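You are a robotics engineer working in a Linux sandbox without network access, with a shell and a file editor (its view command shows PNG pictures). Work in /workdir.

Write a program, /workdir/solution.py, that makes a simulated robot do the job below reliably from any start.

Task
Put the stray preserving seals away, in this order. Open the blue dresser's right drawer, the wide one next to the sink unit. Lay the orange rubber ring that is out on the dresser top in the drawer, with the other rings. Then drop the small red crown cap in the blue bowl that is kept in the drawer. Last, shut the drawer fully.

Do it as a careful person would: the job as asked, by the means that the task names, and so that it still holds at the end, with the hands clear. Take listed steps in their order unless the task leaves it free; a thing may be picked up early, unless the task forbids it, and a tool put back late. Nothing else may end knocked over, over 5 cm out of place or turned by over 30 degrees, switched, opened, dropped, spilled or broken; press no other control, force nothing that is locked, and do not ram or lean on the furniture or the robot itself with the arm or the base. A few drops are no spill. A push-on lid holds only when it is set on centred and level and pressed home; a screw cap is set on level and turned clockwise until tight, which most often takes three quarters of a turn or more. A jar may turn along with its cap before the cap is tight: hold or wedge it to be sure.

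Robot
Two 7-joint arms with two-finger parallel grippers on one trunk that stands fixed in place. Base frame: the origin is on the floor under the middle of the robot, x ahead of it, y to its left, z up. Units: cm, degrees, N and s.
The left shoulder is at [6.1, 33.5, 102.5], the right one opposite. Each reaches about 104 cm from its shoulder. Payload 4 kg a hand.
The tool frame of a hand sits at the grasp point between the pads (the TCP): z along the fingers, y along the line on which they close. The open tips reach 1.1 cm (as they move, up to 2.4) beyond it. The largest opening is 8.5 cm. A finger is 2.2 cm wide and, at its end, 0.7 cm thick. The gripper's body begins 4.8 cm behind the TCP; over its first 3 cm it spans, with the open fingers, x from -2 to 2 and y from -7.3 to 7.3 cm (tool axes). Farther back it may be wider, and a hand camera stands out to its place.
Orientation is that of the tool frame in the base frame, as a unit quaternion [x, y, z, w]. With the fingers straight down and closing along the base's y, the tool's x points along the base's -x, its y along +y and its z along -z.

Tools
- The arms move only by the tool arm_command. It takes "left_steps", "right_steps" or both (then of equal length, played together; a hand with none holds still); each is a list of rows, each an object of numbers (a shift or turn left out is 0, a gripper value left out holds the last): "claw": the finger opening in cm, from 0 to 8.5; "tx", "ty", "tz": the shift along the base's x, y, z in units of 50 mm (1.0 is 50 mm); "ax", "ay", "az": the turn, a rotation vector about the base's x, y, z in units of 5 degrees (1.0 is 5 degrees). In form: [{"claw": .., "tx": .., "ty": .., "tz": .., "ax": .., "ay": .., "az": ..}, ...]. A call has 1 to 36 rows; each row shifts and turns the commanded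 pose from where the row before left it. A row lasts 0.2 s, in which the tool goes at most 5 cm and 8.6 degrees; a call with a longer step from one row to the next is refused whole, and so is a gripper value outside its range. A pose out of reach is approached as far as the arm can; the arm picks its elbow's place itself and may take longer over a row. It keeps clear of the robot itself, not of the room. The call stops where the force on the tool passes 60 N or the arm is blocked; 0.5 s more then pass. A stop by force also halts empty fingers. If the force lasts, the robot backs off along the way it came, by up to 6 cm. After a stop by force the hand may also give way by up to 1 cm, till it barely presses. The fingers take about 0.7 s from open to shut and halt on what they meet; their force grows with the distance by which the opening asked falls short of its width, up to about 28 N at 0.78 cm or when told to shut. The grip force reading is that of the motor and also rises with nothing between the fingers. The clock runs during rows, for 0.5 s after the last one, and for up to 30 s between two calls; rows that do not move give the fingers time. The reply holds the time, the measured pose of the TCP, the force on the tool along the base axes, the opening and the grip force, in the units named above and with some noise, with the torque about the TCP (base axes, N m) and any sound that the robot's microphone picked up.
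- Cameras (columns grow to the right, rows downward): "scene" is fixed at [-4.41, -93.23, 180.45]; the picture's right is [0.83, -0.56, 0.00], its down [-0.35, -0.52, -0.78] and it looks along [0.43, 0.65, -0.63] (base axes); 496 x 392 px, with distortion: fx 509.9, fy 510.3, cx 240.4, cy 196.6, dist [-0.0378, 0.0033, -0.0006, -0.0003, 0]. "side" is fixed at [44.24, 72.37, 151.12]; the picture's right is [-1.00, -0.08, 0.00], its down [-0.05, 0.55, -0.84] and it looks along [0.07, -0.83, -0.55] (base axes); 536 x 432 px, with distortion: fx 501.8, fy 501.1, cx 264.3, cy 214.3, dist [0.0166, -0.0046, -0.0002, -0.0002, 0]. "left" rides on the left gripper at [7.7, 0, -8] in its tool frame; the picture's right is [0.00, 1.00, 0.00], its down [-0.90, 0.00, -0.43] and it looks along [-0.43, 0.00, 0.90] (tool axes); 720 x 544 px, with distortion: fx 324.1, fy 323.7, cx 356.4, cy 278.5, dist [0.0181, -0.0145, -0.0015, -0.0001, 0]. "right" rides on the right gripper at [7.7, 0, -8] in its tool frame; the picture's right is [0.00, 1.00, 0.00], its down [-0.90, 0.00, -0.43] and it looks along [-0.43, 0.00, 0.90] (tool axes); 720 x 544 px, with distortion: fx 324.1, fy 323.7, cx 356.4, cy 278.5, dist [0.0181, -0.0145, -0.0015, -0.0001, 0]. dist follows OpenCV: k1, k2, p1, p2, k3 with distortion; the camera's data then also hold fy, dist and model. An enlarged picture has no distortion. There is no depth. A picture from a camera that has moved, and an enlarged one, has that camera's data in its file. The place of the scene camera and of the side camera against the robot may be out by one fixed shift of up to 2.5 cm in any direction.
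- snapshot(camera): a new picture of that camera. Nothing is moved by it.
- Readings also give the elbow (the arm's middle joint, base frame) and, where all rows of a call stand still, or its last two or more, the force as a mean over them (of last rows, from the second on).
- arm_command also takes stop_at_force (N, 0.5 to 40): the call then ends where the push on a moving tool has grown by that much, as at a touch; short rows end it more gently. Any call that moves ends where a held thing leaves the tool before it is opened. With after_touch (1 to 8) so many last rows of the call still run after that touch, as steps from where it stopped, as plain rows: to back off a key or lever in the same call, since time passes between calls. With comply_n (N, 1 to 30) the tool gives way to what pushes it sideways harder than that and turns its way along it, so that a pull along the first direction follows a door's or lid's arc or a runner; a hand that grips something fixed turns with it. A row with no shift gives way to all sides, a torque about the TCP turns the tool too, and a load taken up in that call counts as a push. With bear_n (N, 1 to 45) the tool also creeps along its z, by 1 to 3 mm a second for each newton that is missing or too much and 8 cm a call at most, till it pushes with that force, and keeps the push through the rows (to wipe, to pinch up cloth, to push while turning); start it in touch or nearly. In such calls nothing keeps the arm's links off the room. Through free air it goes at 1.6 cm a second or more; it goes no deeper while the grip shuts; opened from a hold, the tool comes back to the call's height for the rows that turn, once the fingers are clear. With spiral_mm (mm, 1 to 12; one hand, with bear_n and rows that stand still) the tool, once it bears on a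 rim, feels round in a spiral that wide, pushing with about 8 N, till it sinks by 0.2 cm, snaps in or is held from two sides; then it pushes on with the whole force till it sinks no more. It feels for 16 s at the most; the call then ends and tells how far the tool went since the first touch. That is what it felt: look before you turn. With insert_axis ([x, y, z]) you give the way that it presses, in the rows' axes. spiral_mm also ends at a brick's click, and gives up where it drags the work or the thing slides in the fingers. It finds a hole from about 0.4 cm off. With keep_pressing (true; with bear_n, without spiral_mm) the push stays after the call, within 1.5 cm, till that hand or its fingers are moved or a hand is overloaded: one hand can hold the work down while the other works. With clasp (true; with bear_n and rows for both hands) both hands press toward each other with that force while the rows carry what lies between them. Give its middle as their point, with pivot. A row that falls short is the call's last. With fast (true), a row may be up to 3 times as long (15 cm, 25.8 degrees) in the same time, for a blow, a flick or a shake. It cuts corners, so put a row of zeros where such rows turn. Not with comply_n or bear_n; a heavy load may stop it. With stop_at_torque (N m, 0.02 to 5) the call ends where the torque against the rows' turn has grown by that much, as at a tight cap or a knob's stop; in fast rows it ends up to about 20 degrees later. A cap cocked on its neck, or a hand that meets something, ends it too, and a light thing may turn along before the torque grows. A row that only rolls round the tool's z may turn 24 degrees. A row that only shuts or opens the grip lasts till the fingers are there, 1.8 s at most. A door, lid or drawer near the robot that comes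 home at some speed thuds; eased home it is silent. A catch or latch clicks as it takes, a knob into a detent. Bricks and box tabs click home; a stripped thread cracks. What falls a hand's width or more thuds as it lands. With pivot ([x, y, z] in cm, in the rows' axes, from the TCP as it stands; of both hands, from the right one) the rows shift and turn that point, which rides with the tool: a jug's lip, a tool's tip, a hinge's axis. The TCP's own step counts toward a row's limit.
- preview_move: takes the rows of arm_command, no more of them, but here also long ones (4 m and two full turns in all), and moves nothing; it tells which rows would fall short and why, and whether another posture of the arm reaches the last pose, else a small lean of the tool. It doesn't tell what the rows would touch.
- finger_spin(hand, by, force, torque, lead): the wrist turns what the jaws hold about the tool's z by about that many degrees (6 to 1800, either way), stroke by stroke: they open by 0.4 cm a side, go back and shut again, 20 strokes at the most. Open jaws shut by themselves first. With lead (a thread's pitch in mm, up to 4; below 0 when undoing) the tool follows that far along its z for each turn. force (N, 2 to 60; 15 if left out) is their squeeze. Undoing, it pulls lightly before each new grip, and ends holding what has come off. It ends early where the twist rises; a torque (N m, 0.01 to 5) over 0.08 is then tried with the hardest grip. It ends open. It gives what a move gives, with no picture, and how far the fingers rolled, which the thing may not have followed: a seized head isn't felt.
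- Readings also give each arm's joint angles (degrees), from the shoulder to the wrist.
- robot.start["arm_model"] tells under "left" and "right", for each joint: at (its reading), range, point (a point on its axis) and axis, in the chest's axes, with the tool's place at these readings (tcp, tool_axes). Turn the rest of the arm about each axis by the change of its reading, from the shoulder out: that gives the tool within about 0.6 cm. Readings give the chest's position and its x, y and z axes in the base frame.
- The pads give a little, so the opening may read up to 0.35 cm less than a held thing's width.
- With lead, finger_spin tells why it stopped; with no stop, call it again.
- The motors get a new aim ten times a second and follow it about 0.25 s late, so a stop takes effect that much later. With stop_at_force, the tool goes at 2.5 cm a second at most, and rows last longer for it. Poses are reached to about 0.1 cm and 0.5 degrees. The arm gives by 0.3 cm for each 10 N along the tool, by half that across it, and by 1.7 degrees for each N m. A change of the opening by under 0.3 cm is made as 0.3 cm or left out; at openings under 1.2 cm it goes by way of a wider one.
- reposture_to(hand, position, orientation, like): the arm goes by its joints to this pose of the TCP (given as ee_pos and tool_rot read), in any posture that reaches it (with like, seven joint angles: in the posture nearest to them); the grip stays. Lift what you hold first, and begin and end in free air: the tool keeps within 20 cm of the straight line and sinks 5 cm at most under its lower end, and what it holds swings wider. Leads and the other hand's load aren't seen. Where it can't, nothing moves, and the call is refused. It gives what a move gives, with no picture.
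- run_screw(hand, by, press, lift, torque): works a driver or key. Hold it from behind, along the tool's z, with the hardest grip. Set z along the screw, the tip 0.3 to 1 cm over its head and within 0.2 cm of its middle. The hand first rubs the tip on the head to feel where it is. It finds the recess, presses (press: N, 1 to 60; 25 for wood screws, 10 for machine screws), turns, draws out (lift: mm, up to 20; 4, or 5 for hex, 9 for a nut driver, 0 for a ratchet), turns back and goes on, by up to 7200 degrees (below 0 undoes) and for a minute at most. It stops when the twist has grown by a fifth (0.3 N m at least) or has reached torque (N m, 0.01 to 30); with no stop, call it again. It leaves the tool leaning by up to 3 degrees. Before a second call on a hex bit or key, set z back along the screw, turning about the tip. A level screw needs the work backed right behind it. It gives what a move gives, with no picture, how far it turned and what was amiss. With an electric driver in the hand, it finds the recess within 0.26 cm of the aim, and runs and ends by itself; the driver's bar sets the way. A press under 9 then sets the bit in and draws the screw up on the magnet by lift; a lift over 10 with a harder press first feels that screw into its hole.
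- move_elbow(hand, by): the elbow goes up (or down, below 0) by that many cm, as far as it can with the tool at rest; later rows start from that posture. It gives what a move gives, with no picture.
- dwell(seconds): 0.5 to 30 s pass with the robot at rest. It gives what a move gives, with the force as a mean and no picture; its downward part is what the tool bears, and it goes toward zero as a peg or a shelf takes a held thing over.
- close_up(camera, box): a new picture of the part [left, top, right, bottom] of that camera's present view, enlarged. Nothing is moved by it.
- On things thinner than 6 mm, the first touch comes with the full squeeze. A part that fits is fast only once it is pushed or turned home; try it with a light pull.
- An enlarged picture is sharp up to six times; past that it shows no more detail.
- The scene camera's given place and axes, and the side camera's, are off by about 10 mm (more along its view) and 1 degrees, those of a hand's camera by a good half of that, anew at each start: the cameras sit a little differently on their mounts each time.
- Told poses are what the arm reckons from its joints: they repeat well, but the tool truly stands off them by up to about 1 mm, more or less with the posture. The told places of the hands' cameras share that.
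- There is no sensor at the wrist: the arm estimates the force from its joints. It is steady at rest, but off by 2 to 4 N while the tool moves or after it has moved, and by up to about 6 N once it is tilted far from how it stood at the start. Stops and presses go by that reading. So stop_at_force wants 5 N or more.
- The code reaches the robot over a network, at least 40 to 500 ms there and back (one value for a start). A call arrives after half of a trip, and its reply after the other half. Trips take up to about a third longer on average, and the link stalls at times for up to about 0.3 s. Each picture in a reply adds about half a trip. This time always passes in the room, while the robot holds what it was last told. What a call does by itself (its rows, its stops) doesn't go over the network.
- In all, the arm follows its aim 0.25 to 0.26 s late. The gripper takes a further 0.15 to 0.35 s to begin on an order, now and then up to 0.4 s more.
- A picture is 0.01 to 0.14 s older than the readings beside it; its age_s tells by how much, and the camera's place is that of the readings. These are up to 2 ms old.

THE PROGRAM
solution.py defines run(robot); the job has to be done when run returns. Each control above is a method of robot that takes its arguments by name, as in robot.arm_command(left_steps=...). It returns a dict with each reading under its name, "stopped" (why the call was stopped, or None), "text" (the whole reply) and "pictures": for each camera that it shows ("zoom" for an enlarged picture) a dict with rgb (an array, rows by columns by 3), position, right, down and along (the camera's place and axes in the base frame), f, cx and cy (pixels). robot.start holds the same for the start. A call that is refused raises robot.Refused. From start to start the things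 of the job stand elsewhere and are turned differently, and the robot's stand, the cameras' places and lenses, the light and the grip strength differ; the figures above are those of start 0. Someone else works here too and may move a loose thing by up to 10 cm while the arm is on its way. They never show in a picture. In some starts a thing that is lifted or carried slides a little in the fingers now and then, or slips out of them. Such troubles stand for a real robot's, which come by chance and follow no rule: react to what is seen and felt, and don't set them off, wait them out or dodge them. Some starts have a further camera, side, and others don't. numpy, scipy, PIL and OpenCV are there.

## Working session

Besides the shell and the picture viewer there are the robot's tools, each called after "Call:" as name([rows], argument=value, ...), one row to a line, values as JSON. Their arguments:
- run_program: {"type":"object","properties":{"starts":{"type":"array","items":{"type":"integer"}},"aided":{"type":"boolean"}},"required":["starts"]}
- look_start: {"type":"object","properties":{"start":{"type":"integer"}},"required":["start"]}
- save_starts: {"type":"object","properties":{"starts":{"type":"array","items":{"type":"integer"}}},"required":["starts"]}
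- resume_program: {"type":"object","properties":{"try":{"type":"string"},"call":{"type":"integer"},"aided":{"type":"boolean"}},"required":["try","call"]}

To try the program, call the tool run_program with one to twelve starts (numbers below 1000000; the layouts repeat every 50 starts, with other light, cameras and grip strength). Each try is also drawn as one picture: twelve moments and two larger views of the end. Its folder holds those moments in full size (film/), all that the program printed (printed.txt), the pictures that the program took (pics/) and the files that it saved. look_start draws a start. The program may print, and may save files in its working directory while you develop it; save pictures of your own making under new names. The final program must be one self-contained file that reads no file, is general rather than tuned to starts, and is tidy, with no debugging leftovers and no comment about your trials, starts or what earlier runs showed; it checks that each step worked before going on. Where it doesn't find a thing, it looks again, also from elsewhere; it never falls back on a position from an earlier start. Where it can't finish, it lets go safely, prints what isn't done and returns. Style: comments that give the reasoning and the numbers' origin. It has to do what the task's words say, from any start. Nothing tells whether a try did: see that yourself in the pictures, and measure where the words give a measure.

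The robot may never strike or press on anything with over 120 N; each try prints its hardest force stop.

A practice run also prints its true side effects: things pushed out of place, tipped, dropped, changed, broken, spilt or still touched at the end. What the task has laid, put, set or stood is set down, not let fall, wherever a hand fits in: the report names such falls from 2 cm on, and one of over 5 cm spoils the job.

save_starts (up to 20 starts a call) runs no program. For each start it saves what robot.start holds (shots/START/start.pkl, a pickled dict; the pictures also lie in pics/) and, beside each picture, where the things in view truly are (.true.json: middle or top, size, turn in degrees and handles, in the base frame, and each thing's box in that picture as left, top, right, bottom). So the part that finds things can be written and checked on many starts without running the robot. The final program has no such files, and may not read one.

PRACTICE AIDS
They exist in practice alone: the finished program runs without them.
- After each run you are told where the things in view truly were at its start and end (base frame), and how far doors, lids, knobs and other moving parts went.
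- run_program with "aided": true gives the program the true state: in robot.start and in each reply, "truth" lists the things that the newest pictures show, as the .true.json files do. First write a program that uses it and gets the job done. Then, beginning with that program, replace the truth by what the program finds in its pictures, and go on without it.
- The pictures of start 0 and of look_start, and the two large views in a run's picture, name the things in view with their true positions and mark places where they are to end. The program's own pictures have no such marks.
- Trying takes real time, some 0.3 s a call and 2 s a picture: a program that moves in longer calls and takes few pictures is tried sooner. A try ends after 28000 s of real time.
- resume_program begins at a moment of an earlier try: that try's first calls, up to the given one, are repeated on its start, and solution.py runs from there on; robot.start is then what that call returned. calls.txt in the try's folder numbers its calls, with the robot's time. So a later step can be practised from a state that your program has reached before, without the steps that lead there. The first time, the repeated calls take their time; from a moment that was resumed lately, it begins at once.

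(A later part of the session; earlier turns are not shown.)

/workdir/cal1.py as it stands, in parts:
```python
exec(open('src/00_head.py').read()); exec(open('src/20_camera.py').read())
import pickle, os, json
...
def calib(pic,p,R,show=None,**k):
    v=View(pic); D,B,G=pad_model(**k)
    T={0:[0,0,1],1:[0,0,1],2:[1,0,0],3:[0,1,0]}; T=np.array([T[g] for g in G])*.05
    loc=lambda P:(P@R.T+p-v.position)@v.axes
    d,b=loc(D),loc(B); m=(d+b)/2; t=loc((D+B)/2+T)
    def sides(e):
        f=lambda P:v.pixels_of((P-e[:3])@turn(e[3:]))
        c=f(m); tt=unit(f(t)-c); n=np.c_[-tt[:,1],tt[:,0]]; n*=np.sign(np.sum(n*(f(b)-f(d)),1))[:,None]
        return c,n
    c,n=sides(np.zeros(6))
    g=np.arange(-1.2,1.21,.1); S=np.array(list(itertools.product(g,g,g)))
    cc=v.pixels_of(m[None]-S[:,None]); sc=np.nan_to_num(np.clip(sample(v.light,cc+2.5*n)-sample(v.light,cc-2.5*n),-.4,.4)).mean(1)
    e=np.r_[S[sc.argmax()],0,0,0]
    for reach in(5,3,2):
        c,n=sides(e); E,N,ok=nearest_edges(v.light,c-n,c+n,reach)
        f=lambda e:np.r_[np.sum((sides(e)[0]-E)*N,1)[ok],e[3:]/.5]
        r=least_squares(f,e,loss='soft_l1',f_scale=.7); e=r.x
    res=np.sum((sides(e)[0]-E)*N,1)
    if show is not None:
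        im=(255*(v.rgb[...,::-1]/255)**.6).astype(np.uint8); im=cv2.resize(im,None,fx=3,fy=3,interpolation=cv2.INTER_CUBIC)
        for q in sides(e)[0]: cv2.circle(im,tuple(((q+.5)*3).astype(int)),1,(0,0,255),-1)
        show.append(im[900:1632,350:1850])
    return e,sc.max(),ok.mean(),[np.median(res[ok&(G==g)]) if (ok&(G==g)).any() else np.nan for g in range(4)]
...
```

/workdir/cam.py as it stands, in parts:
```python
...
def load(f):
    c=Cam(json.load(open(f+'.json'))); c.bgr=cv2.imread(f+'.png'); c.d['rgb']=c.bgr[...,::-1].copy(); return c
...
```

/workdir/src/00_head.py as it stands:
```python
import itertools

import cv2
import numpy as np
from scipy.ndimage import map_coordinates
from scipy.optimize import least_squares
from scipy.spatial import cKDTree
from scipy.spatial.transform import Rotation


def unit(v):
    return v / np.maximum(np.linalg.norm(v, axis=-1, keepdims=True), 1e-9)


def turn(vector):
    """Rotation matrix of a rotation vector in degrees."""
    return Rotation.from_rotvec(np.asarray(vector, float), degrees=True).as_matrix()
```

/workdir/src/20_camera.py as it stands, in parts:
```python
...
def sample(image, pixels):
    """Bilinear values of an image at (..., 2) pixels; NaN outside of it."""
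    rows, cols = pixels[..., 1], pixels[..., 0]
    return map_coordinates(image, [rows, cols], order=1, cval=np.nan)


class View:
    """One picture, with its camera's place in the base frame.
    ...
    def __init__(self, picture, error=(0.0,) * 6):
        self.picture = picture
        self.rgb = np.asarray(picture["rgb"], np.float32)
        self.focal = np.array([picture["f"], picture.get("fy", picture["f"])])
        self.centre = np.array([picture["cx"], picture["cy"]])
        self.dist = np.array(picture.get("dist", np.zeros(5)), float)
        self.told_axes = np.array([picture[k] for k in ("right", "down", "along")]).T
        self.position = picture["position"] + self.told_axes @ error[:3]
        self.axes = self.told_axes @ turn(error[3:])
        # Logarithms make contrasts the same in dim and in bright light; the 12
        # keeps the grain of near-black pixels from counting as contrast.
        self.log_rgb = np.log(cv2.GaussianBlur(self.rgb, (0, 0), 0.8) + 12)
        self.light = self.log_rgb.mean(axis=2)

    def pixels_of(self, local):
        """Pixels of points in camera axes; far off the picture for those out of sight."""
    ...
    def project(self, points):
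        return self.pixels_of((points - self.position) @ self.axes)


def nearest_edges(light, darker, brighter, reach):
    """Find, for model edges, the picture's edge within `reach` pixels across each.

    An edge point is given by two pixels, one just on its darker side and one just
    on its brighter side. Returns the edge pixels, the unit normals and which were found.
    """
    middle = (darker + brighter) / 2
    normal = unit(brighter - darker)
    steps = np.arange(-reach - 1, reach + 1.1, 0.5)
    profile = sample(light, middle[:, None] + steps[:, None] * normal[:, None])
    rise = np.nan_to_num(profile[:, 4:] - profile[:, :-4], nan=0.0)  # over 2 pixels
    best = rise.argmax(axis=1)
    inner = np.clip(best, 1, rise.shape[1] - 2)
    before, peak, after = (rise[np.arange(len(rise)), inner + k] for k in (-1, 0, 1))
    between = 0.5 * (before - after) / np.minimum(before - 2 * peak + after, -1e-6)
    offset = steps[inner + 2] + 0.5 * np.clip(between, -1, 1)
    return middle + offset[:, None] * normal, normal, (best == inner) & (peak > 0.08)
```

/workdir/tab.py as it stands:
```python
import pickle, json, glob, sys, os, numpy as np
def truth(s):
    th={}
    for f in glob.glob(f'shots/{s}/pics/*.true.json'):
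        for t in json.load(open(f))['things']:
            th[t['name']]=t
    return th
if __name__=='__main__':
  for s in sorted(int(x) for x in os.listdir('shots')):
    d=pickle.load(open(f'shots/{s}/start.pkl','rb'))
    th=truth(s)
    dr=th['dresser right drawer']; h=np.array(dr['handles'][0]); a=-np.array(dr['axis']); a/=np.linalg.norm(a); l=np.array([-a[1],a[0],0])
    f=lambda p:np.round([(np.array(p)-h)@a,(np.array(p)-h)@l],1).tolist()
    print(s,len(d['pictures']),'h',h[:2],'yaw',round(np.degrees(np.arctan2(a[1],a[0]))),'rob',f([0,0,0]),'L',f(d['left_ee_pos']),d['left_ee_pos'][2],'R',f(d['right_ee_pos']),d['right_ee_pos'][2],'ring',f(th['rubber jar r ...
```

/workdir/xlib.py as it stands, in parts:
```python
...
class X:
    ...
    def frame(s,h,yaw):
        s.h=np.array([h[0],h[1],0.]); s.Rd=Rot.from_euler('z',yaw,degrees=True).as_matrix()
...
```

View /workdir/v/m1.png

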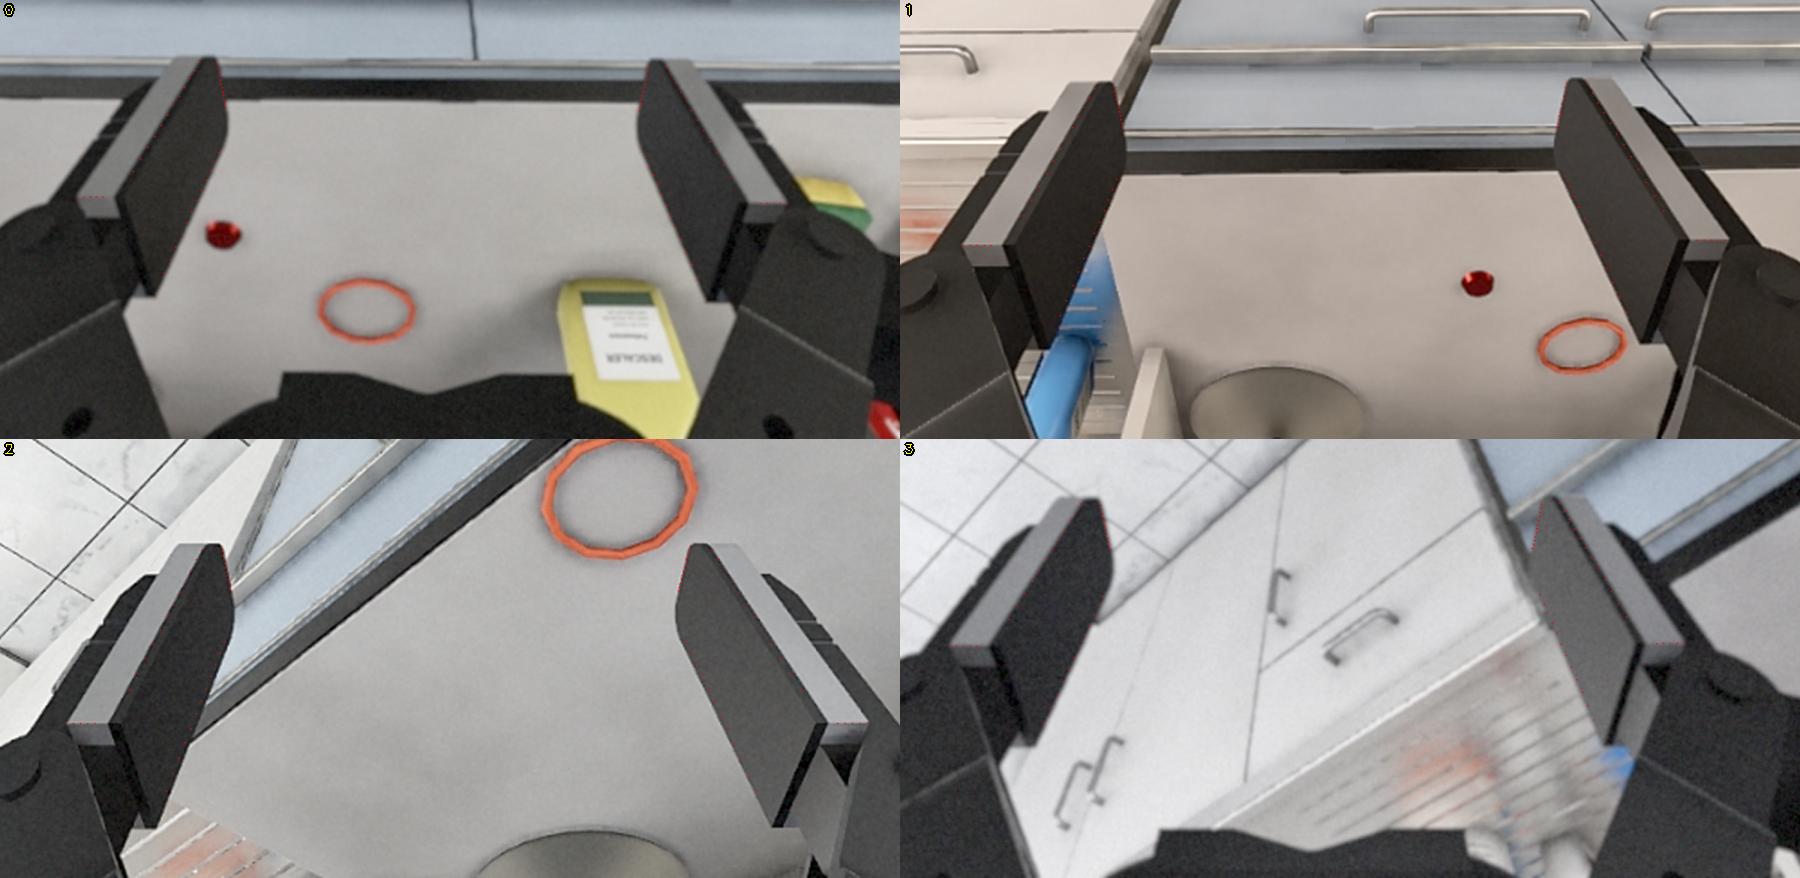

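```bash
cd /workdir; python3 - <<'E'
import re
s=open('src/20_camera.py').read()
s=s.replace('''        self.light = self.log_rgb.mean(axis=2)
''','''        self.light = self.log_rgb.mean(axis=2)
        self.grey = cv2.GaussianBlur(self.rgb.mean(axis=2), (0, 0), 0.8)
''')
s=s.replace("def nearest_edges(light,","def nearest_edges(grey,").replace("profile = sample(light,","profile = sample(grey,").replace("(peak > 0.08)","(peak > 3)")
open('src/20_camera.py','w').write(s)
s=open('cal1.py').read()
s=s.replace("nearest_edges(v.light","nearest_edges(v.grey").replace("[ok],e[3:]/.5]","[ok],e[3:]/.5,e[:3]/.5]").replace("-1.2,1.21,.1","-1.5,1.51,.125")
open('cal1.py','w').write(s)
E
cat > cal2.py <<'E'
from cal1 import *
import sys
np.set_printoptions(precision=2,suppress=True,linewidth=150)
data=[]
for s in sorted(int(x) for x in os.listdir('shots')):
    d=pickle.load(open(f'shots/{s}/start.pkl','rb'))
    for h in('left','right'):
        data.append((s,h,d['pictures'][h],np.array(d[h+'_ee_pos']),Rotation.from_quat(d[h+'_tool_rot']).as_matrix()))
for k in [dict(),dict(near=1.1,far=-1.1,tip=1.1,rear=-2.65,w=8.54)]:
    out=np.array([np.r_[e,sc,ok,res] for e,sc,ok,res in (calib(*x[2:],**k) for x in data)])
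    print(k);print(np.nanmean(out[::2],0));print(np.nanmean(out[1::2],0));print(np.nanstd(out,0));print(np.nanmin(out,0));print(np.nanmax(out,0))
    print([data[i][:2] for i in np.argsort(out[:,7])[:5]],np.sort(out[:,7])[:5], np.percentile(np.linalg.norm(out[:,:3],axis=1),[0,10,50,90,100]))
E
python3 cal2.py
```

```text
{}
[ 0.09 -0.11  0.24 -2.09  0.05 -0.02  0.34  0.67 -0.41 -1.39 -0.18  0.09]
[ 0.02 -0.1   0.34 -1.98  0.35 -0.1   0.34  0.71 -0.51 -1.34 -0.14  0.1 ]
[0.34 0.36 0.63 1.03 0.8  0.52 0.04 0.09 0.4  0.56 0.15 0.11]
[-0.79 -1.12 -1.21 -3.61 -2.07 -1.4   0.22  0.5  -2.49 -2.33 -1.13 -0.12]
[1.25 0.89 1.63 0.3  2.57 1.86 0.4  0.9  0.28 0.09 0.12 0.53]
[(24, 'left'), (39, 'left'), (41, 'right'), (32, 'left'), (49, 'left')] [0.5  0.5  0.51 0.52 0.52] [0.04 0.34 0.73 1.28 1.75]
{'near': 1.1, 'far': -1.1, 'tip': 1.1, 'rear': -2.65, 'w': 8.54}
[ 0.07 -0.17  0.2  -2.31  0.12 -0.09  0.34  0.65 -0.38 -1.29 -0.15  0.09]
[ 0.04 -0.15  0.29 -2.11  0.25 -0.11  0.34  0.68 -0.37 -1.16 -0.1   0.09]
[0.33 0.37 0.62 1.21 0.89 0.54 0.04 0.08 0.33 0.63 0.11 0.1 ]
[-1.2  -1.2  -1.25 -3.93 -2.34 -2.09  0.22  0.49 -2.19 -1.91 -0.56 -0.09]
[0.98 0.85 1.58 0.54 3.68 1.35 0.4  0.85 0.26 0.16 0.11 0.5 ]
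[(49, 'left'), (24, 'left'), (17, 'left'), (32, 'left'), (37, 'left')] [0.49 0.5  0.5  0.52 0.52] [0.11 0.38 0.72 1.2  1.84]
```

```bash
cd /workdir; cat > cal3.py <<'E'
exec(open('src/00_head.py').read()); exec(open('src/20_camera.py').read())
import pickle, os, json
from scipy.sparse import lil_matrix
np.set_printoptions(precision=2,suppress=True,linewidth=150)
def segs(m):
    y,toe,near,far,tip,rear,ny=m
    Y=lambda z:y+toe*z
    return [([near,Y(-2.2)+ny,-2.2],[near,Y(.4)+ny,.4],[1,0,0],12),([far,Y(-2.2),-2.2],[far,Y(.4),.4],[-1,0,0],12),
            ([-.5,Y(tip),tip],[.5,Y(tip),tip],[0,0,1],10),([near,Y(rear)+.25,rear],[near,Y(rear)+.55,rear],[0,0,1],4)]
def model(m):
    P=[];T=[];B=[];G=[]
    for s in(-1,1):
        k=np.array([1,s,1])
        for g,(a,b,n,c) in enumerate(segs(m)):
            P+=list(np.linspace(a,b,c)*k); T+=[unit(np.subtract(b,a))*k]*c; B+=[n]*c; G+=[g]*c
    return np.array(P),np.array(T),np.array(B,float),np.array(G)
data=[]
for s in sorted(int(x) for x in os.listdir('shots')):
    d=pickle.load(open(f'shots/{s}/start.pkl','rb'))
    for h in('left','right'):
        v=View(d['pictures'][h]); p=np.array(d[h+'_ee_pos']); R=Rotation.from_quat(d[h+'_tool_rot']).as_matrix()
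        data.append((s,h,v,R.T@v.axes,(p-v.position)@v.axes))
def px(x,P,e): return x[2].pixels_of((P@x[3]+x[4]-e[:3])@turn(e[3:]))
def cn(x,M,e):
    P,T,B,G=M; c=px(x,P,e); t=unit(px(x,P+.05*T,e)-c); n=np.c_[-t[:,1],t[:,0]]; n*=np.sign(np.sum(n*(px(x,P+.05*B,e)-c),1))[:,None]; return c,n
m=np.array([4.25,0,1.1,-1.1,1.1,-2.65,0]); M=model(m); es=[]
for x in data:
    c,n=cn(x,M,np.zeros(6)); v=x[2]
    g=np.arange(-1.5,1.51,.125); S=np.array(list(itertools.product(g,g,g)))
    cc=v.pixels_of((M[0]@x[3]+x[4])[None]-S[:,None]); sc=np.nan_to_num(np.clip(sample(v.light,cc+2.5*n)-sample(v.light,cc-2.5*n),-.4,.4)).mean(1)
    es.append(np.r_[S[sc.argmax()],0,0,0])
es=np.array(es)
for reach in(6,4,3):
    M=model(m); obs=[]
    for x,e in zip(data,es):
        c,n=cn(x,M,e); obs.append(nearest_edges(x[2].grey,c-n,c+n,reach))
    def f(z):
        P=model(z[:7])[0]; E=z[7:].reshape(-1,6)
        return np.concatenate([np.r_[np.sum((px(x,P,e)-o[0])*o[1],1)*o[2],e[:3]/.5,e[3:]/.5] for x,e,o in zip(data,E,obs)])
    K=len(M[0])+6; sp=lil_matrix((K*len(data),7+6*len(data))); sp[:,:7]=1
    for i in range(len(data)): sp[i*K:(i+1)*K,7+6*i:13+6*i]=1
    r=least_squares(f,np.r_[m,es.ravel()],jac_sparsity=sp,loss='soft_l1',f_scale=1,x_scale='jac',max_nfev=60); m=r.x[:7]; es=r.x[7:].reshape(-1,6)
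    ok=np.array([o[2] for o in obs]); res=r.fun.reshape(-1,K)[:,:-6]
    print(np.round(m,3).tolist(),es.mean(0),es.std(0),ok.mean(),ok.mean(1).min(),[round(res[:,M[3]==g][ok[:,M[3]==g]].std(),2) for g in range(4)],[round(ok[:,M[3]==g].mean(),2) for g in range(4)])
print(np.percentile(np.linalg.norm(es[:,:3],axis=1),[0,10,50,90,100]))
pickle.dump({x[:2]:e for x,e in zip(data,es)},open('es.pkl','wb'))
E
time python3 cal3.py
```

```text
[4.069, 0.0, 1.476, -0.639, 0.762, -2.837, 0.126] [0.07 0.   0.07 0.01 0.12 0.  ] [0.34 0.33 0.63 0.32 0.32 0.36] 0.9344587884806356 0.618421052631579 [np.float64(0.26), np.float64(0.45), np.float64(0.5), np.float64(1.07)] [np.float64(0.98), np.float64(0.94), np.float64(0.92), np.float64(0.82)]
[2.145, -0.0, 4.434, 3.323, -3.343, -5.258, 0.064] [0.04 0.02 0.01 0.2  0.1  0.  ] [0.18 0.18 0.35 0.35 0.29 0.36] 0.9502234359483615 0.5394736842105263 [np.float64(0.28), np.float64(0.34), np.float64(0.47), np.float64(0.32)] [np.float64(0.99), np.float64(0.94), np.float64(0.91), np.float64(0.97)]
[0.727, -0.005, 6.539, 6.17, -6.417, -6.951, 0.034] [ 0.02 -0.    0.01  0.    0.05 -0.  ] [0.08 0.08 0.17 0.38 0.25 0.34] 0.19116186693147963 0.05263157894736842 [np.float64(1.22), np.float64(1.36), np.float64(1.29), np.float64(0.59)] [np.float64(0.16), np.float64(0.2), np.float64(0.15), np.float64(0.33)]
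[0.03 0.07 0.16 0.27 0.87]
real	0m33.095s
user	0m31.915s
sys	0m1.335s
```

```bash
cd /workdir; sed -i 's/    y,toe,near,far,tip,rear,ny=m/    y,toe,near,far,tip,rear,ny=m; y=4.255; toe=0/; s/for reach in(6,4,3)/for reach in(6,4,3,3)/' cal3.py; time python3 cal3.py
```

```text
[4.25, 0.0, 1.229, -0.978, 1.081, -2.678, 0.132] [ 0.07 -0.   -0.01  0.    0.12 -0.01] [0.35 0.34 0.66 0.32 0.31 0.36] 0.9301142005958292 0.618421052631579 [np.float64(0.31), np.float64(0.49), np.float64(0.49), np.float64(0.84)] [np.float64(0.96), np.float64(0.94), np.float64(0.92), np.float64(0.83)]
[4.25, 0.0, 1.216, -0.991, 1.069, -2.684, 0.133] [ 0.07  0.01 -0.01 -0.01  0.13 -0.02] [0.36 0.34 0.66 0.3  0.32 0.38] 0.9539473684210527 0.5657894736842105 [np.float64(0.23), np.float64(0.34), np.float64(0.32), np.float64(0.23)] [np.float64(0.99), np.float64(0.94), np.float64(0.91), np.float64(0.98)]
[4.25, 0.0, 1.217, -0.992, 1.069, -2.686, 0.13] [ 0.07  0.01 -0.01 -0.01  0.13 -0.02] [0.35 0.34 0.66 0.3  0.32 0.38] 0.9533267130089375 0.5526315789473685 [np.float64(0.2), np.float64(0.27), np.float64(0.23), np.float64(0.16)] [np.float64(0.99), np.float64(0.94), np.float64(0.91), np.float64(0.98)]
[4.25, 0.0, 1.217, -0.992, 1.069, -2.686, 0.131] [ 0.07  0.01 -0.01 -0.01  0.13 -0.02] [0.35 0.34 0.66 0.3  0.32 0.39] 0.9533267130089375 0.5657894736842105 [np.float64(0.2), np.float64(0.27), np.float64(0.22), np.float64(0.16)] [np.float64(0.99), np.float64(0.94), np.float64(0.91), np.float64(0.98)]
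[0.11 0.3  0.72 1.15 1.85]
real	0m23.902s
user	0m22.930s
sys	0m1.148s
```

```bash
cd /workdir; cat > cal4.py <<'E'
exec(open('src/00_head.py').read()); exec(open('src/20_camera.py').read())
import pickle, os, json
from tab import truth
es=pickle.load(open('es.pkl','rb'))
def views():
    for (s,h),e in es.items():
        d=pickle.load(open(f'shots/{s}/start.pkl','rb')); dr=truth(s)['dresser right drawer']
        a=unit(-np.array(dr['axis'])); Rd=np.array([a,[-a[1],a[0],0],[0,0,1]]).T; o=np.array(dr['handles'][0])*[1,1,0]+1.5*a
        yield s,h,View(d['pictures'][h],e),o,Rd
V=list(views())
def ortho(f,A,B,world=False,sel=None):
    AA,BB=np.meshgrid(A,B); P=f(AA,BB); acc=[]
    for s,h,v,o,Rd in V:
        if sel and not sel(s,h,v,o,Rd): continue
        uv=v.project(P if world else P@Rd.T+o).astype(np.float32)
        im=cv2.remap(v.rgb,uv[...,0],uv[...,1],cv2.INTER_LINEAR,borderValue=(np.nan,)*3); acc.append(im)
    im=np.nan_to_num(np.nanpercentile(acc,60,axis=0) if 0 else np.nanmedian(acc,0)).astype(np.uint8)[...,::-1].copy()
    for i,a in enumerate(A):
        if abs(a/2-round(a/2))<1e-3: cv2.line(im,(i,0),(i,6),(0,255,255)); cv2.putText(im,str(round(a)),(i-8,16),0,.33,(0,255,255))
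    for i,a in enumerate(B):
        if abs(a/2-round(a/2))<1e-3: cv2.line(im,(0,i),(6,i),(0,255,255)); cv2.putText(im,str(round(a)),(8,i+3),0,.33,(0,255,255))
    return im
if __name__=='__main__':
    import warnings; warnings.simplefilter('ignore')
    R=lambda s,h,v,o,Rd:h=='right'; L=lambda s,h,v,o,Rd:h=='left'
    a=ortho(lambda l,z:np.stack([0*l,l,z],-1),np.arange(-34,-18,1/24),np.arange(94,64,-1/24),sel=R)
    b=ortho(lambda l,z:np.stack([0*l,l,z],-1),np.arange(20,36,1/24),np.arange(94,64,-1/24),sel=L)
    c=ortho(lambda l,u:np.stack([u,l,0*l+89],-1),np.arange(-34,-18,1/24),np.arange(20,-10,-1/24),sel=R)
    d=ortho(lambda y,x:np.stack([x,y,0*x+74],-1),np.arange(-54,-38,1/24),np.arange(34,4,-1/24),world=True,sel=lambda s,h,v,o,Rd:h=='right' and v.position[0]<28)
    cv2.imwrite('v/m1.png',np.hstack([a,b,c,d]))
E
time python3 cal4.py
```

```text
real	0m14.139s
user	0m11.125s
sys	0m3.425s
```

View /workdir/v/m1.png

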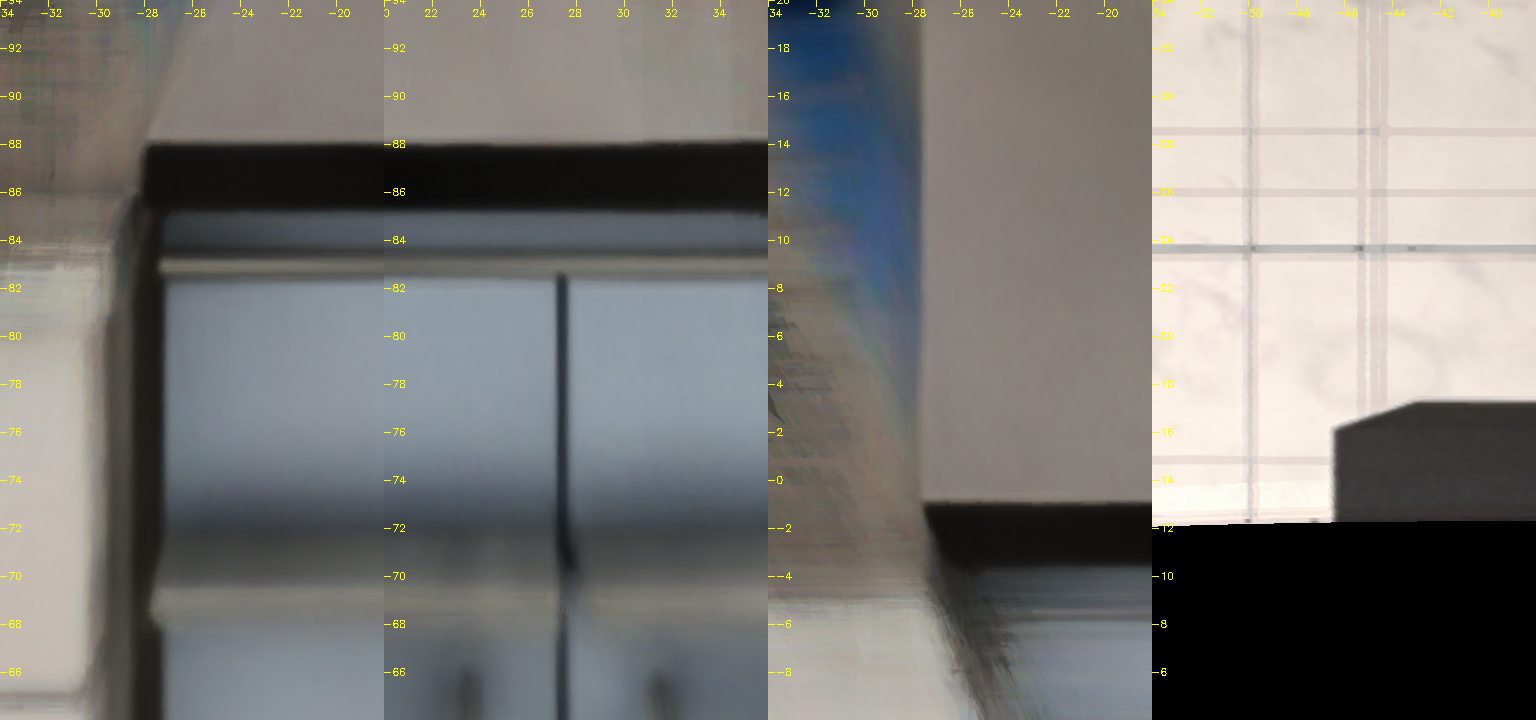

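```bash
cd /workdir; cat > src/00_head.py <<'E'
"""Put the stray preserving seals away in the blue dresser's right drawer.

The order of work: find the dresser, open the drawer, lay the rubber ring beside
the other rings, drop the crown cap in the blue bowl, shut the drawer.

Everything is found with the hand cameras. The robot may stand near, far or askew,
so no posture is fixed: each step offers many ways to hold the hand, and a planner
takes one that keeps the whole arm clear of the furniture and of its joint limits.

Units are cm, degrees and N. A pose is a 4 x 4 matrix in the base frame. "Dresser
coordinates" have their origin on the floor under the middle of the shut drawer's
front, x into the dresser, y to the left and z up.
"""

import itertools
from collections import namedtuple

import cv2
import numpy as np
from scipy.ndimage import map_coordinates
from scipy.optimize import least_squares
from scipy.spatial import cKDTree
from scipy.spatial.transform import Rotation

SIDES = ("left", "right")
OTHER = {"left": "right", "right": "left"}

# The dresser's build, measured by triangulation and by touch (dresser coordinates).
TOP_Z = 89.0             # the work top
TOP_EDGE_X = -1.0        # its black front edge overhangs the drawer fronts
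TOP_UNDER_Z = 86.2       # lower border of that edge
TOP_RIGHT_Y = -27.6      # its end at the sink unit
FRONT_HALF = 27.2        # half the drawer front's width
FRONT_TOP_Z = 82.6       # the drawer front's upper edge
FRONT_THICK = 2.9        # the blue front together with the box wall behind it
RAIL_Z, RAIL_THICK, RAIL_DEPTH = 71.8, 1.2, 2.1  # the flat pull rail along its foot
FLOOR_Z = 73.6           # the drawer's floor
FLOOR_HALF = 23.8        # half that floor's width
TRAVEL = 32.2            # from shut to the end stop

# The things' sizes.
RING_RADIUS, RING_THICK = 4.25, 0.8   # to the middle of the wall; the wall's diameter
CAP_RADIUS, CAP_HEIGHT = 1.55, 0.6
BOWL_RADIUS, BOWL_RIM_Z, BOWL_FLOOR_Z = 6.4, 77.8, 74.3

# The hand, from the robot's description.
FULL_OPENING = 8.5
FINGER_HALF = 1.1        # half a finger's width
CAMERA_AT = np.array([7.7, 0.0, -8.0])
CAMERA_TILT = 25.5       # by which it looks across the fingers: asin(0.43)


class Trouble(Exception):
    """A step did not work out; the message says what."""


# ----------------------------------------------------------------------------
# Geometry
# ----------------------------------------------------------------------------

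def unit(v):
    return v / np.maximum(np.linalg.norm(v, axis=-1, keepdims=True), 1e-9)


def turn(vector):
    """Rotation matrix of a rotation vector in degrees."""
    return Rotation.from_rotvec(np.asarray(vector, float), degrees=True).as_matrix()


def make_pose(axes, position):
    pose = np.eye(4)
    pose[:3, :3], pose[:3, 3] = axes, position
    return pose


def shifted(pose, shift):
    return make_pose(pose[:3, :3], pose[:3, 3] + shift)


def transform(pose, points):
    return np.asarray(points) @ pose[:3, :3].T + pose[:3, 3]


def pose_steps(start, goal):
    """The shift and the rotation vector that lead from one pose to another."""
    spin = Rotation.from_matrix(goal[:3, :3] @ start[:3, :3].T).as_rotvec(degrees=True)
    return goal[:3, 3] - start[:3, 3], spin


def straight_legs(poses, count):
    """`count` poses along each straight leg of routes given as (routes, poses, 4, 4)."""
    start, goal = poses[:, :-1], poses[:, 1:]
    relative = goal[..., :3, :3] @ np.swapaxes(start[..., :3, :3], -1, -2)
    spin = Rotation.from_matrix(relative.reshape(-1, 3, 3)).as_rotvec()
    legs = []
    for share in np.arange(1, count + 1) / count:
        pose = start + share * (goal - start)
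        part = Rotation.from_rotvec(share * spin).as_matrix().reshape(relative.shape)
        pose[..., :3, :3] = part @ start[..., :3, :3]
        legs.append(pose)
    legs = np.stack(legs, axis=2).reshape(len(poses), -1, 4, 4)
    return np.concatenate([poses[:, :1], legs], axis=1)


def box_distance(points, low, high):
    outside = np.maximum(np.maximum(low - points, points - high), 0)
    return np.sqrt(np.einsum("...i,...i", outside, outside))


def tip_length(opening):
    """How far the finger tips reach past the TCP: 1.1 cm open, 2.4 cm shut.

    The fingers swing on 5.7 cm links, so the tips follow a circle between these.
    """
    return np.sqrt(5.7 ** 2 - (opening / 2 - 0.62) ** 2) - 3.3


class Dresser:
    """Where the dresser stands, how far its drawer is out, and what is in the way."""

    def __init__(self, x, y, yaw):
        self.drawn = 0.0
        self.move_to(x, y, yaw)

    def move_to(self, x, y, yaw):
        self.place = np.array([x, y, yaw], float)
        self.frame = make_pose(turn([0, 0, yaw]), [x, y, 0])
        self.inward = self.frame[:3, 0]

    def to_base(self, points):
        return transform(self.frame, points)

    def to_local(self, points):
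        return (np.asarray(points) - self.frame[:3, 3]) @ self.frame[:3, :3]

    def hand_axes(self, lean, heading, roll=180):
        """Tool axes: fingers `lean` degrees from straight down, toward `heading`.

        Heading 0 is into the dresser, positive to the left. With roll 180 the hand
        camera is on top, where it stays off the surface; with 0 it is underneath.
        """
        down = np.diag([-1.0, 1.0, -1.0])
        return (self.frame[:3, :3] @ turn([0, 0, heading]) @ turn([0, -lean, 0])
                @ down @ turn([0, 0, roll]))

    def tip_pose(self, tip, axes, opening):
        """The pose that puts the middle between the finger tips at a local point."""
        return make_pose(axes, self.to_base(tip) - tip_length(opening) * axes[:, 2])

    def boxes(self, drawn):
        """Obstacles as (x0, x1, y0, y1, z0, z1), with the drawer out by `drawn`."""
        front = -drawn
        return np.array([
            (TOP_EDGE_X, 55, -28, 84, TOP_UNDER_Z, TOP_Z),   # work top
            (-0.3, 55, -28, 84, FRONT_TOP_Z, TOP_Z),         # frame over the drawers
            (0, 55, -28, 84, 0, FLOOR_Z),                    # cupboard below
            (0, 55, 25, 84, 0, TOP_Z),                       # left drawer
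            (-RAIL_DEPTH, 0, 27, 84, 71, 72.5),              # its rail
            (-3.3, 0, -3.5, 58, 64.8, 66.2),                 # door handles
            (12.3, 55, -28, 84, 123, 220),                   # upper cupboard
            (8.5, 13, 20, 35, 126, 145),                     # its handles
            (26.3, 55, -28, 84, 108.5, 124),                 # box under it
            (23.5, 55, 8, 84, 110, 124),                     # scoops under it
            (17, 55, -28, -24, TOP_Z, 124),                  # its side wall
            (28, 44, -22, -5, TOP_Z, 94),                    # pot lid
            (17.5, 23.5, 34.5, 45.5, TOP_Z, 111),            # spray bottle
            (3, 55, 45, 84, TOP_Z, 96),                      # sponge and brush
            (-2, 60, -200, -27.6, 0, 87),                    # sink unit
            (-5.5, 0, -200, -40, 50, 78),                    # its handles
            (10, 60, -200, -28, 87, 113),                    # bottles on it
            (-30, 60, 84, 250, 0, 95),                       # table beyond the dresser
            (front, front + FRONT_THICK, -FRONT_HALF, FRONT_HALF, 70.8, FRONT_TOP_Z),
            (front - RAIL_DEPTH, front, -FRONT_HALF, FRONT_HALF, 71.2, 72.4),
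            (front, 55, -26, 26, 71, FLOOR_Z + 1),           # floor, with flat things
            (front, 55, -26, -24, 71, 82),                   # side walls
            (front, 55, 24, 26, 71, 82),
        ], np.float32)


E
cat > src/10_arm.py <<'E'
# ----------------------------------------------------------------------------
# Arm model and planner
# ----------------------------------------------------------------------------

# The robot's own plate, mast with head, and pedestal, as boxes in the base frame.
PLATE = (-12, 16.2, -46.5, 46.5, 69, 74.2)
TRUNK = np.array([PLATE, (-9, -1, -4, 4, 74, 145), (-16, 5, -13, 13, 140, 175),
                  (-9, 9, -9, 9, 0, 70)], np.float32)
# Balls along shoulder-elbow, elbow-wrist and the wrist; the joint housings set the radii.
LINK_SHARES = np.linspace(0, 1, 6)[:, None]
LINK_RADII = np.array([6.0] * 6 + [6.0] + [5.0] * 5)


def hand_balls(opening, with_tips):
    """Balls (x, y, z, radius) in the tool frame that cover the hand."""
    half, tip = opening / 2, tip_length(opening)
    balls = [(0, 0, z, 3.9) for z in (-12, -15.5, -19, -22.5, -26)]
    balls += [(8.3, 0, -10, 2.2), (5.5, 0, -12.3, 1.4), (6, 0, -16, 2.3)]  # cameras
    for s in (-1, 1):
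        balls += [(0, s * (half + 1.3), tip - 4.4, 2.0), (0, s * (half + 1.6), tip - 6.8, 2.1),
                  (0, s * (4.4 + opening / 9), -7.5, 2.2), (0, s * 1.8, -9, 2.7),
                  (6, s * 3, -16, 2.3),                                    # wrist camera
                  (-4.8, s, -10.2, 1.7), (-4.8, s, -12.2, 1.7)]            # plug housing
        if with_tips:
            balls += [(0, s * (half + 0.4), tip - 1.0, 1.4)]
    return np.array(balls, np.float32)


class Arm:
    """Kinematics of one arm, for many postures at once."""

    def __init__(self, side, start):
        model = start["arm_model"][side]
        chest = make_pose(np.array(start["chest axes"]).T, start["chest position"])
        self.rest = np.array(model["at"])
        self.low, self.high = np.array(model["range"]).T
        self.axes = unit(np.array(model["axis"]) @ chest[:3, :3].T)
        self.points = transform(chest, model["point"])
        tool_axes = Rotation.from_matrix(np.array(model["tool_axes"]).T).as_matrix()
        self.tool = chest @ make_pose(tool_axes, model["tcp"])
        self.twists = np.zeros((7, 4, 4))
        for twist, axis, point in zip(self.twists, self.axes, self.points):
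            twist[:3, :3] = np.cross(np.eye(3), axis)
            twist[:3, 3] = -np.cross(axis, point)
        # A table of postures with the upper arm raised, to start searches from.
        low, high = self.low + 10, self.high - 10
        low[1] = -60
        self.table = np.random.default_rng(0).uniform(low, high, (60000, 7))
        self.index = cKDTree(self.features(self.forward(self.table)[0]))

    @staticmethod
    def features(pose):
        wrist = pose[..., :3, 3] - 31 * pose[..., :3, 2]
        return np.concatenate([wrist, 20 * pose[..., :3, 2], 10 * pose[..., :3, 0]], -1)

    def forward(self, joints):
        """Tool poses, and the joints' points and axes, for (n, 7) joint angles."""
        angles = np.radians(joints - self.rest)[..., None, None]
        chain = np.broadcast_to(np.eye(4), (len(joints), 4, 4))
        points, axes = [], []
        for j, twist in enumerate(self.twists):
            points.append(chain[:, :3, :3] @ self.points[j] + chain[:, :3, 3])
            axes.append(chain[:, :3, :3] @ self.axes[j])
            chain = chain @ (np.eye(4) + np.sin(angles[:, j]) * twist
                             + (1 - np.cos(angles[:, j])) * (twist @ twist))
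        return chain @ self.tool, np.stack(points, 1), np.stack(axes, 1)

    def solve(self, joints, goals, rounds):
        """Move postures to the goal poses by least joint motion; also tell which arrive."""
        for _ in range(rounds + 1):
            pose, points, axes = self.forward(joints)
            spin = np.cross(pose[:, :3, :3], goals[:, :3, :3], axis=1).sum(axis=2) / 2
            miss = np.concatenate([goals[:, :3, 3] - pose[:, :3, 3], 30 * spin], 1)
            lever = np.cross(axes, pose[:, None, :3, 3] - points)
            jacobian = np.concatenate([lever, 30 * axes], 2)
            damped = np.swapaxes(jacobian, 1, 2) @ jacobian + np.eye(6)
            step = np.degrees(jacobian @ np.linalg.solve(damped, miss[..., None]))[..., 0]
            step /= np.maximum(1, np.abs(step).max(axis=1, keepdims=True) / 25)
            joints = np.clip(joints + step, self.low, self.high)
        facing = np.einsum("nij,nij->n", pose[:, :3, :3], goals[:, :3, :3]) > 2
        return joints, facing & (np.linalg.norm(miss, axis=1) < 0.5)

    def link_balls(self, joints):
        """Tool poses and the centres of the balls on upper arm and forearm."""
        pose, points, _ = self.forward(joints)
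        shoulder, elbow, wrist = (points[:, j, None] for j in (1, 3, 5))
        return pose, np.concatenate([shoulder + LINK_SHARES * (elbow - shoulder),
                                     elbow + LINK_SHARES * (wrist - elbow)], 1)

    def all_balls(self, joints):
        """(x, y, z, radius) of the whole arm in one posture, as an obstacle."""
        pose, links = self.link_balls(joints[None])
        hand = hand_balls(FULL_OPENING, True)
        return np.vstack([np.c_[links[0], LINK_RADII], self.column(),
                          np.c_[transform(pose[0], hand[:, :3]), hand[:, 3]]])

    def column(self):
        """Balls on the fixed column under the shoulder."""
        return np.array([(*self.points[0, :2], z, 5.5) for z in (77, 83, 89, 95, 102)])


class Space:
    """Clearances of one arm from the furniture, the trunk, the other arm and itself."""

    def __init__(self, arm, dresser, others, hand):
        self.arm, self.dresser, self.others, self.hand = arm, dresser, others, hand

    def gap(self, centres, radii, drawn):
        """The least gap of each set of (n, balls, 3) centres to all that stands still."""
        centres = centres.astype(np.float32)
        local = self.dresser.to_local(centres).astype(np.float32)
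        nearest = np.full(centres.shape[:2], np.inf, np.float32)
        for points, boxes in ((local, self.dresser.boxes(drawn)), (centres, TRUNK)):
            for box in boxes:
                nearest = np.minimum(nearest, box_distance(points, box[::2], box[1::2]))
        for ball in self.others:
            nearest = np.minimum(nearest, box_distance(centres, ball[:3], ball[:3]) - ball[3])
        return (nearest - radii).min(axis=1)

    def hand_centres(self, poses):
        return self.hand[:, :3] @ np.swapaxes(poses[:, :3, :3], 1, 2) + poses[:, None, :3, 3]

    def hand_gap(self, poses, drawn):
        return self.gap(self.hand_centres(poses), self.hand[:, 3], drawn)

    def link_gap(self, joints, drawn):
        pose, links = self.arm.link_balls(joints)
        # The hand and the forearm's far half can also meet their own column and upper arm.
        outer = np.concatenate([links[:, 9:], self.hand_centres(pose)], 1)
        column = np.broadcast_to(self.arm.column()[:, :3], (len(joints), 5, 3))
        inner = np.concatenate([column, links[:, 1:3]], 1)
        own = np.linalg.norm(outer[:, :, None] - inner[:, None], axis=3).min(axis=2)
        own = (own - np.r_[LINK_RADII[9:], self.hand[:, 3]] - 6).min(axis=1)
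        return np.minimum(own, self.gap(links[:, 1:], LINK_RADII[1:], drawn))

    def posture_gap(self, joints):
        drawn = self.dresser.drawn
        return np.minimum(self.link_gap(joints, drawn),
                          self.hand_gap(self.arm.forward(joints)[0], drawn))

    def find_path(self, start, goal):
        """Postures from start to goal, joined by free straight joint moves, or None.

        Two random trees grow toward each other; then corners are cut where possible.
        """
        ends = self.posture_gap(np.array([start, goal]))

        def free_part(a, b):
            """The postures, 2 degrees apart, on the way from a to b till one is too near."""
            way = np.linspace(a, b, int(np.abs(b - a).max() / 2) + 2)
            # 3 cm is wanted, less only near an end that itself has less.
            need = np.full(len(way), 3.0)
            for end, gap in zip((start, goal), ends):
                need = np.minimum(need, gap - 0.3 + 0.06 * np.abs(way - end).max(axis=1))
            blocked = np.flatnonzero(self.posture_gap(way) < need)
            return (way, True) if len(blocked) == 0 else (way[:max(blocked[0], 1)], False)

        if free_part(start, goal)[1]:
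            return [start, goal]
        rng = np.random.default_rng(0)
        low = np.maximum(np.minimum(start, goal) - 45, self.arm.low + 5)
        high = np.minimum(np.maximum(start, goal) + 45, self.arm.high - 5)
        trees = [[start]], [[goal]]  # each node is kept as its whole branch
        for attempt in range(400):
            aim, tips = rng.uniform(low, high), []
            for tree in trees[::1 if attempt % 2 else -1]:
                branch = min(tree, key=lambda b: np.linalg.norm(b[-1] - aim))
                way, whole = free_part(branch[-1], aim)
                aim = way[-1] if whole and tips else way[min(len(way) * 2 // 3, 25)]
                tree.append(branch + [aim])
                tips.append(aim)
            if whole:
                nodes = trees[0][-1] + trees[1][-1][::-1]
                path, here = [start], 0
                while here < len(nodes) - 1:
                    here = next((k for k in range(len(nodes) - 1, here + 1, -1)
                                 if free_part(nodes[here], nodes[k])[1]), here + 1)
                    path.append(nodes[here])
                return path
        return None


# One way to do a step: the hand, the poses that it passes in straight lines, how far
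# the drawer is out at each of them, a cost, and what the step wants to remember.
Way = namedtuple("Way", "side poses drawn cost note", defaults=(None, 0.0, None))
LEG_SAMPLES = 4


def shortfall(have, want):
    return np.maximum(0, 1 - have / want) ** 2


def rate_ways(space, ways, now, from_here):
    """[(cost, way, first posture)] for the ways that one arm can go, in several postures."""
    arm = space.arm
    poses = straight_legs(np.array([way.poses for way in ways]), LEG_SAMPLES)
    count, length = poses.shape[:2]
    keys = ways[0].drawn or [space.dresser.drawn] * len(ways[0].poses)
    drawn = np.interp(np.arange(length) / LEG_SAMPLES, np.arange(len(keys)), keys)
    hand = np.min([space.hand_gap(poses[:, k], drawn[k]) for k in range(length)], axis=0)
    which = np.flatnonzero(hand > 0.3)
    if from_here or len(which) == 0:
        joints = np.tile(now, (len(which), 1))
    else:
        seeds = arm.table[arm.index.query(arm.features(poses[which, 0]), 16)[1]]
        seeds[:, 0] = now
        joints, which = seeds.reshape(-1, 7), np.repeat(which, 16)
    first, links = joints, np.full(len(which), np.inf)
    limits, elbow, wrist = links.copy(), links.copy(), links.copy()
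    for k in range(length):
        if len(which) == 0:
            return []
        joints, keep = arm.solve(joints, poses[which, k], 12 if k == 0 else 3)
        first = joints if k == 0 else first
        links = np.minimum(links, space.link_gap(joints, drawn[k]))
        limits = np.minimum(limits, np.minimum(joints - arm.low, arm.high - joints).min(axis=1))
        elbow = np.minimum(elbow, joints[:, 3])           # 0: stretched out
        wrist = np.minimum(wrist, np.abs(joints[:, 5]))   # 0: two wrist axes in line
        keep &= (links > 1.5) & (limits > 4) & (elbow > 12)
        which, joints, first, links, limits, elbow, wrist = (
            a[keep] for a in (which, joints, first, links, limits, elbow, wrist))
    # The arm picks its elbow's place itself on straight moves, so the links and the
    # joints are given much more room than the hand, whose path is certain.
    cost = (6 * shortfall(hand[which], 2) + 6 * shortfall(links, 7) + 6 * shortfall(limits, 25)
            + 4 * shortfall(elbow, 45) + 3 * shortfall(wrist, 25)
            + np.linalg.norm(first - now, axis=1) / 200)
    return [(c + ways[w].cost, ways[w], q) for c, w, q in zip(cost, which, first)]


E
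cat > src/30_body.py <<'E'
# ----------------------------------------------------------------------------
# Moving the robot
# ----------------------------------------------------------------------------

UP = np.array([0.0, 0.0, 1.0])


class Body:
    """The robot's controls, with planning and with a check on each move."""

    def __init__(self, robot):
        self.robot = robot
        self.reading = robot.start
        self.arms = {side: Arm(side, robot.start) for side in SIDES}
        self.dresser = None
        self.parked = {}      # a posture out of the way for each arm
        self.active = None    # the arm that is not parked

    def joints(self, side):
        return np.array(self.reading[f"{side}_joint angles"])

    def opening(self, side):
        return self.reading[f"{side}_opening"]

    def force(self, side):
        return np.array(self.reading[f"{side}_wrist_force"])

    def pose(self, side):
        axes = Rotation.from_quat(self.reading[f"{side}_tool_rot"]).as_matrix()
        return make_pose(axes, self.reading[f"{side}_ee_pos"])

    def tips(self, side):
        """The middle between the finger tips, in dresser coordinates."""
        tip = [0, 0, tip_length(self.opening(side))]
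        return self.dresser.to_local(transform(self.pose(side), tip))

    def send(self, side, rows, **options):
        """Play rows, 36 to a call; returns why the robot stopped, or None."""
        for k in range(0, len(rows), 36):
            self.reading = self.robot.arm_command(**{f"{side}_steps": rows[k:k + 36]}, **options)
            dbg(self, side, options)
            if self.reading["stopped"]:
                return self.reading["stopped"]
        return None

    def rows_to(self, side, goal, speed):
        shift, spin = pose_steps(self.pose(side), goal)
        # A row lasts 0.2 s, and counts in units of 5 cm and 5 degrees.
        count = int(max(np.linalg.norm(shift) / (0.2 * speed), np.linalg.norm(spin) / 5)) + 1
        row = np.r_[shift, spin] / 5 / count
        return [dict(zip(("tx", "ty", "tz", "ax", "ay", "az"), row.tolist()))] * count

    def go(self, side, goal, speed=12.0):
        """Move in a straight line. The arm may fall short silently, so that is checked."""
        for _ in range(2):
            stopped = self.send(side, self.rows_to(side, goal, speed))
            shift, spin = pose_steps(self.pose(side), goal)
            if np.linalg.norm(shift) < 0.5 and np.linalg.norm(spin) < 2.5:
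                return
            if stopped:
                break
        raise Trouble(f"the {side} hand fell {np.linalg.norm(shift):.1f} cm short ({stopped})")

    def feel(self, side, shift, force=6.0, speed=1.0):
        """Shift slowly till something is touched; returns whether it was.

        A stop comes 0.25 s late, so 1 cm/s keeps the push near 15 N at 0.3 cm per 10 N.
        """
        rows = self.rows_to(side, shifted(self.pose(side), shift), speed)
        return self.send(side, rows, stop_at_force=force) is not None

    def grip(self, side, opening):
        """Set the fingers, and return the opening that they come to."""
        self.send(side, [{"claw": float(opening)}])
        return self.opening(side)

    def space(self, side, hand, other_posture):
        others = self.arms[OTHER[side]].all_balls(other_posture)
        return Space(self.arms[side], self.dresser, others, hand)

    def path_to(self, side, posture, other_posture):
        hand = hand_balls(self.opening(side), True)
        return self.space(side, hand, other_posture).find_path(self.joints(side), posture)

    def travel(self, side, path):
        """Go through postures. Hops of 40 degrees at most keep the arm on the planned line."""
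        for start, goal in zip(path, path[1:]):
            hops = int(np.abs(goal - start).max() / 40) + 1
            for posture in np.linspace(start, goal, hops + 1)[1:]:
                self.hop(side, posture)

    def hop(self, side, posture, splits=2):
        if np.abs(posture - self.joints(side)).max() < 0.5:
            return
        pose = self.arms[side].forward(posture[None])[0][0]
        try:
            self.reading = self.robot.reposture_to(
                hand=side, position=pose[:3, 3].tolist(), like=posture.tolist(),
                orientation=Rotation.from_matrix(pose[:3, :3]).as_quat().tolist())
        except self.robot.Refused as refusal:
            print('REFUSED', refusal, np.round(posture))
            if splits == 0:
                raise Trouble(f"the {side} arm refused a posture ({refusal})") from refusal
            self.hop(side, (self.joints(side) + posture) / 2, splits - 1)
            self.hop(side, posture, splits - 1)
        dbg(self, side, 'hop err %.1f' % np.abs(posture - self.joints(side)).max())
        if self.reading["stopped"]:
            raise Trouble(f"the {side} arm was stopped ({self.reading['stopped']})")

    def rank(self, ways, opening, from_here=False):
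        """Rate ways, cheapest first, till those left cannot beat the best one."""
        ways = sorted(ways, key=lambda way: way.cost)
        hand, rated = hand_balls(opening, False), []
        for k in range(0, len(ways), 120):
            if rated and rated[0][0] < ways[k].cost + 1.0:
                break
            for side in SIDES:
                own = [way for way in ways[k:k + 120] if way.side == side]
                other = self.parked.get(OTHER[side], self.joints(OTHER[side]))
                if own:
                    space = self.space(side, hand, other)
                    rated += rate_ways(space, own, self.joints(side), from_here)
            rated.sort(key=lambda entry: entry[0])
        return rated

    def begin(self, rated, what):
        """Bring an arm to the first pose of the best way that it can get to."""
        for cost, way, posture in rated[:6]:
            self.park(OTHER[way.side])
            path = self.path_to(way.side, posture, self.joints(OTHER[way.side]))
            print('PLAN', what, way.side, round(cost, 2), way.note, np.round(posture), path and len(path))
            if path:
                self.travel(way.side, path)
                self.go(way.side, way.poses[0])
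                return way
        raise Trouble(f"no clear way to {what}")

    def choose_parking(self):
        """Find each arm a place beside its shoulder, high and away from the work."""
        for side, sign in zip(SIDES, (1, -1)):
            ways = [Way(side, [pose, pose], cost=abs(out - 62) / 10 + abs(ahead - 18) / 10)
                    for ahead, out, spin in itertools.product((2, 10, 18, 26), (50, 56, 62, 68),
                                                              (-90, 0, 90, 180))
                    for pose in [make_pose(turn([0, 0, spin]) @ np.diag([-1.0, 1.0, -1.0]),
                                           [ahead, sign * out, 114])]]
            rated = self.rank(ways, FULL_OPENING)
            if not rated:
                raise Trouble(f"no room to park the {side} arm")
            self.parked[side] = rated[0][2]

    def park(self, side):
        if np.abs(self.joints(side) - self.parked[side]).max() > 5:
            path = self.path_to(side, self.parked[side], self.joints(OTHER[side]))
            if not path:
                raise Trouble(f"no clear way to park the {side} arm")
            self.travel(side, path)


E
cat > src/90_dbg.py <<'E'
def dbg(body, side, extra):
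    r = body.reading
    t = body.tips(side) if body.dresser else 0
    F = body.force(side) @ body.dresser.frame[:3, :3]
    sound = [v for k, v in r.items() if 'sound' in k or 'heard' in k]
    print(f"  t{r['time']:.0f} {side[0]} tip", np.round(t, 2).tolist(), 'F', np.round(F, 1).tolist(), 'o', r[side + '_opening'], r[side + '_gripper_force'],
          'q', np.round(body.joints(side)).astype(int).tolist(), extra or '', (r['stopped'] or '')[:110], sound or '')
E
```

```text
(no output)
```

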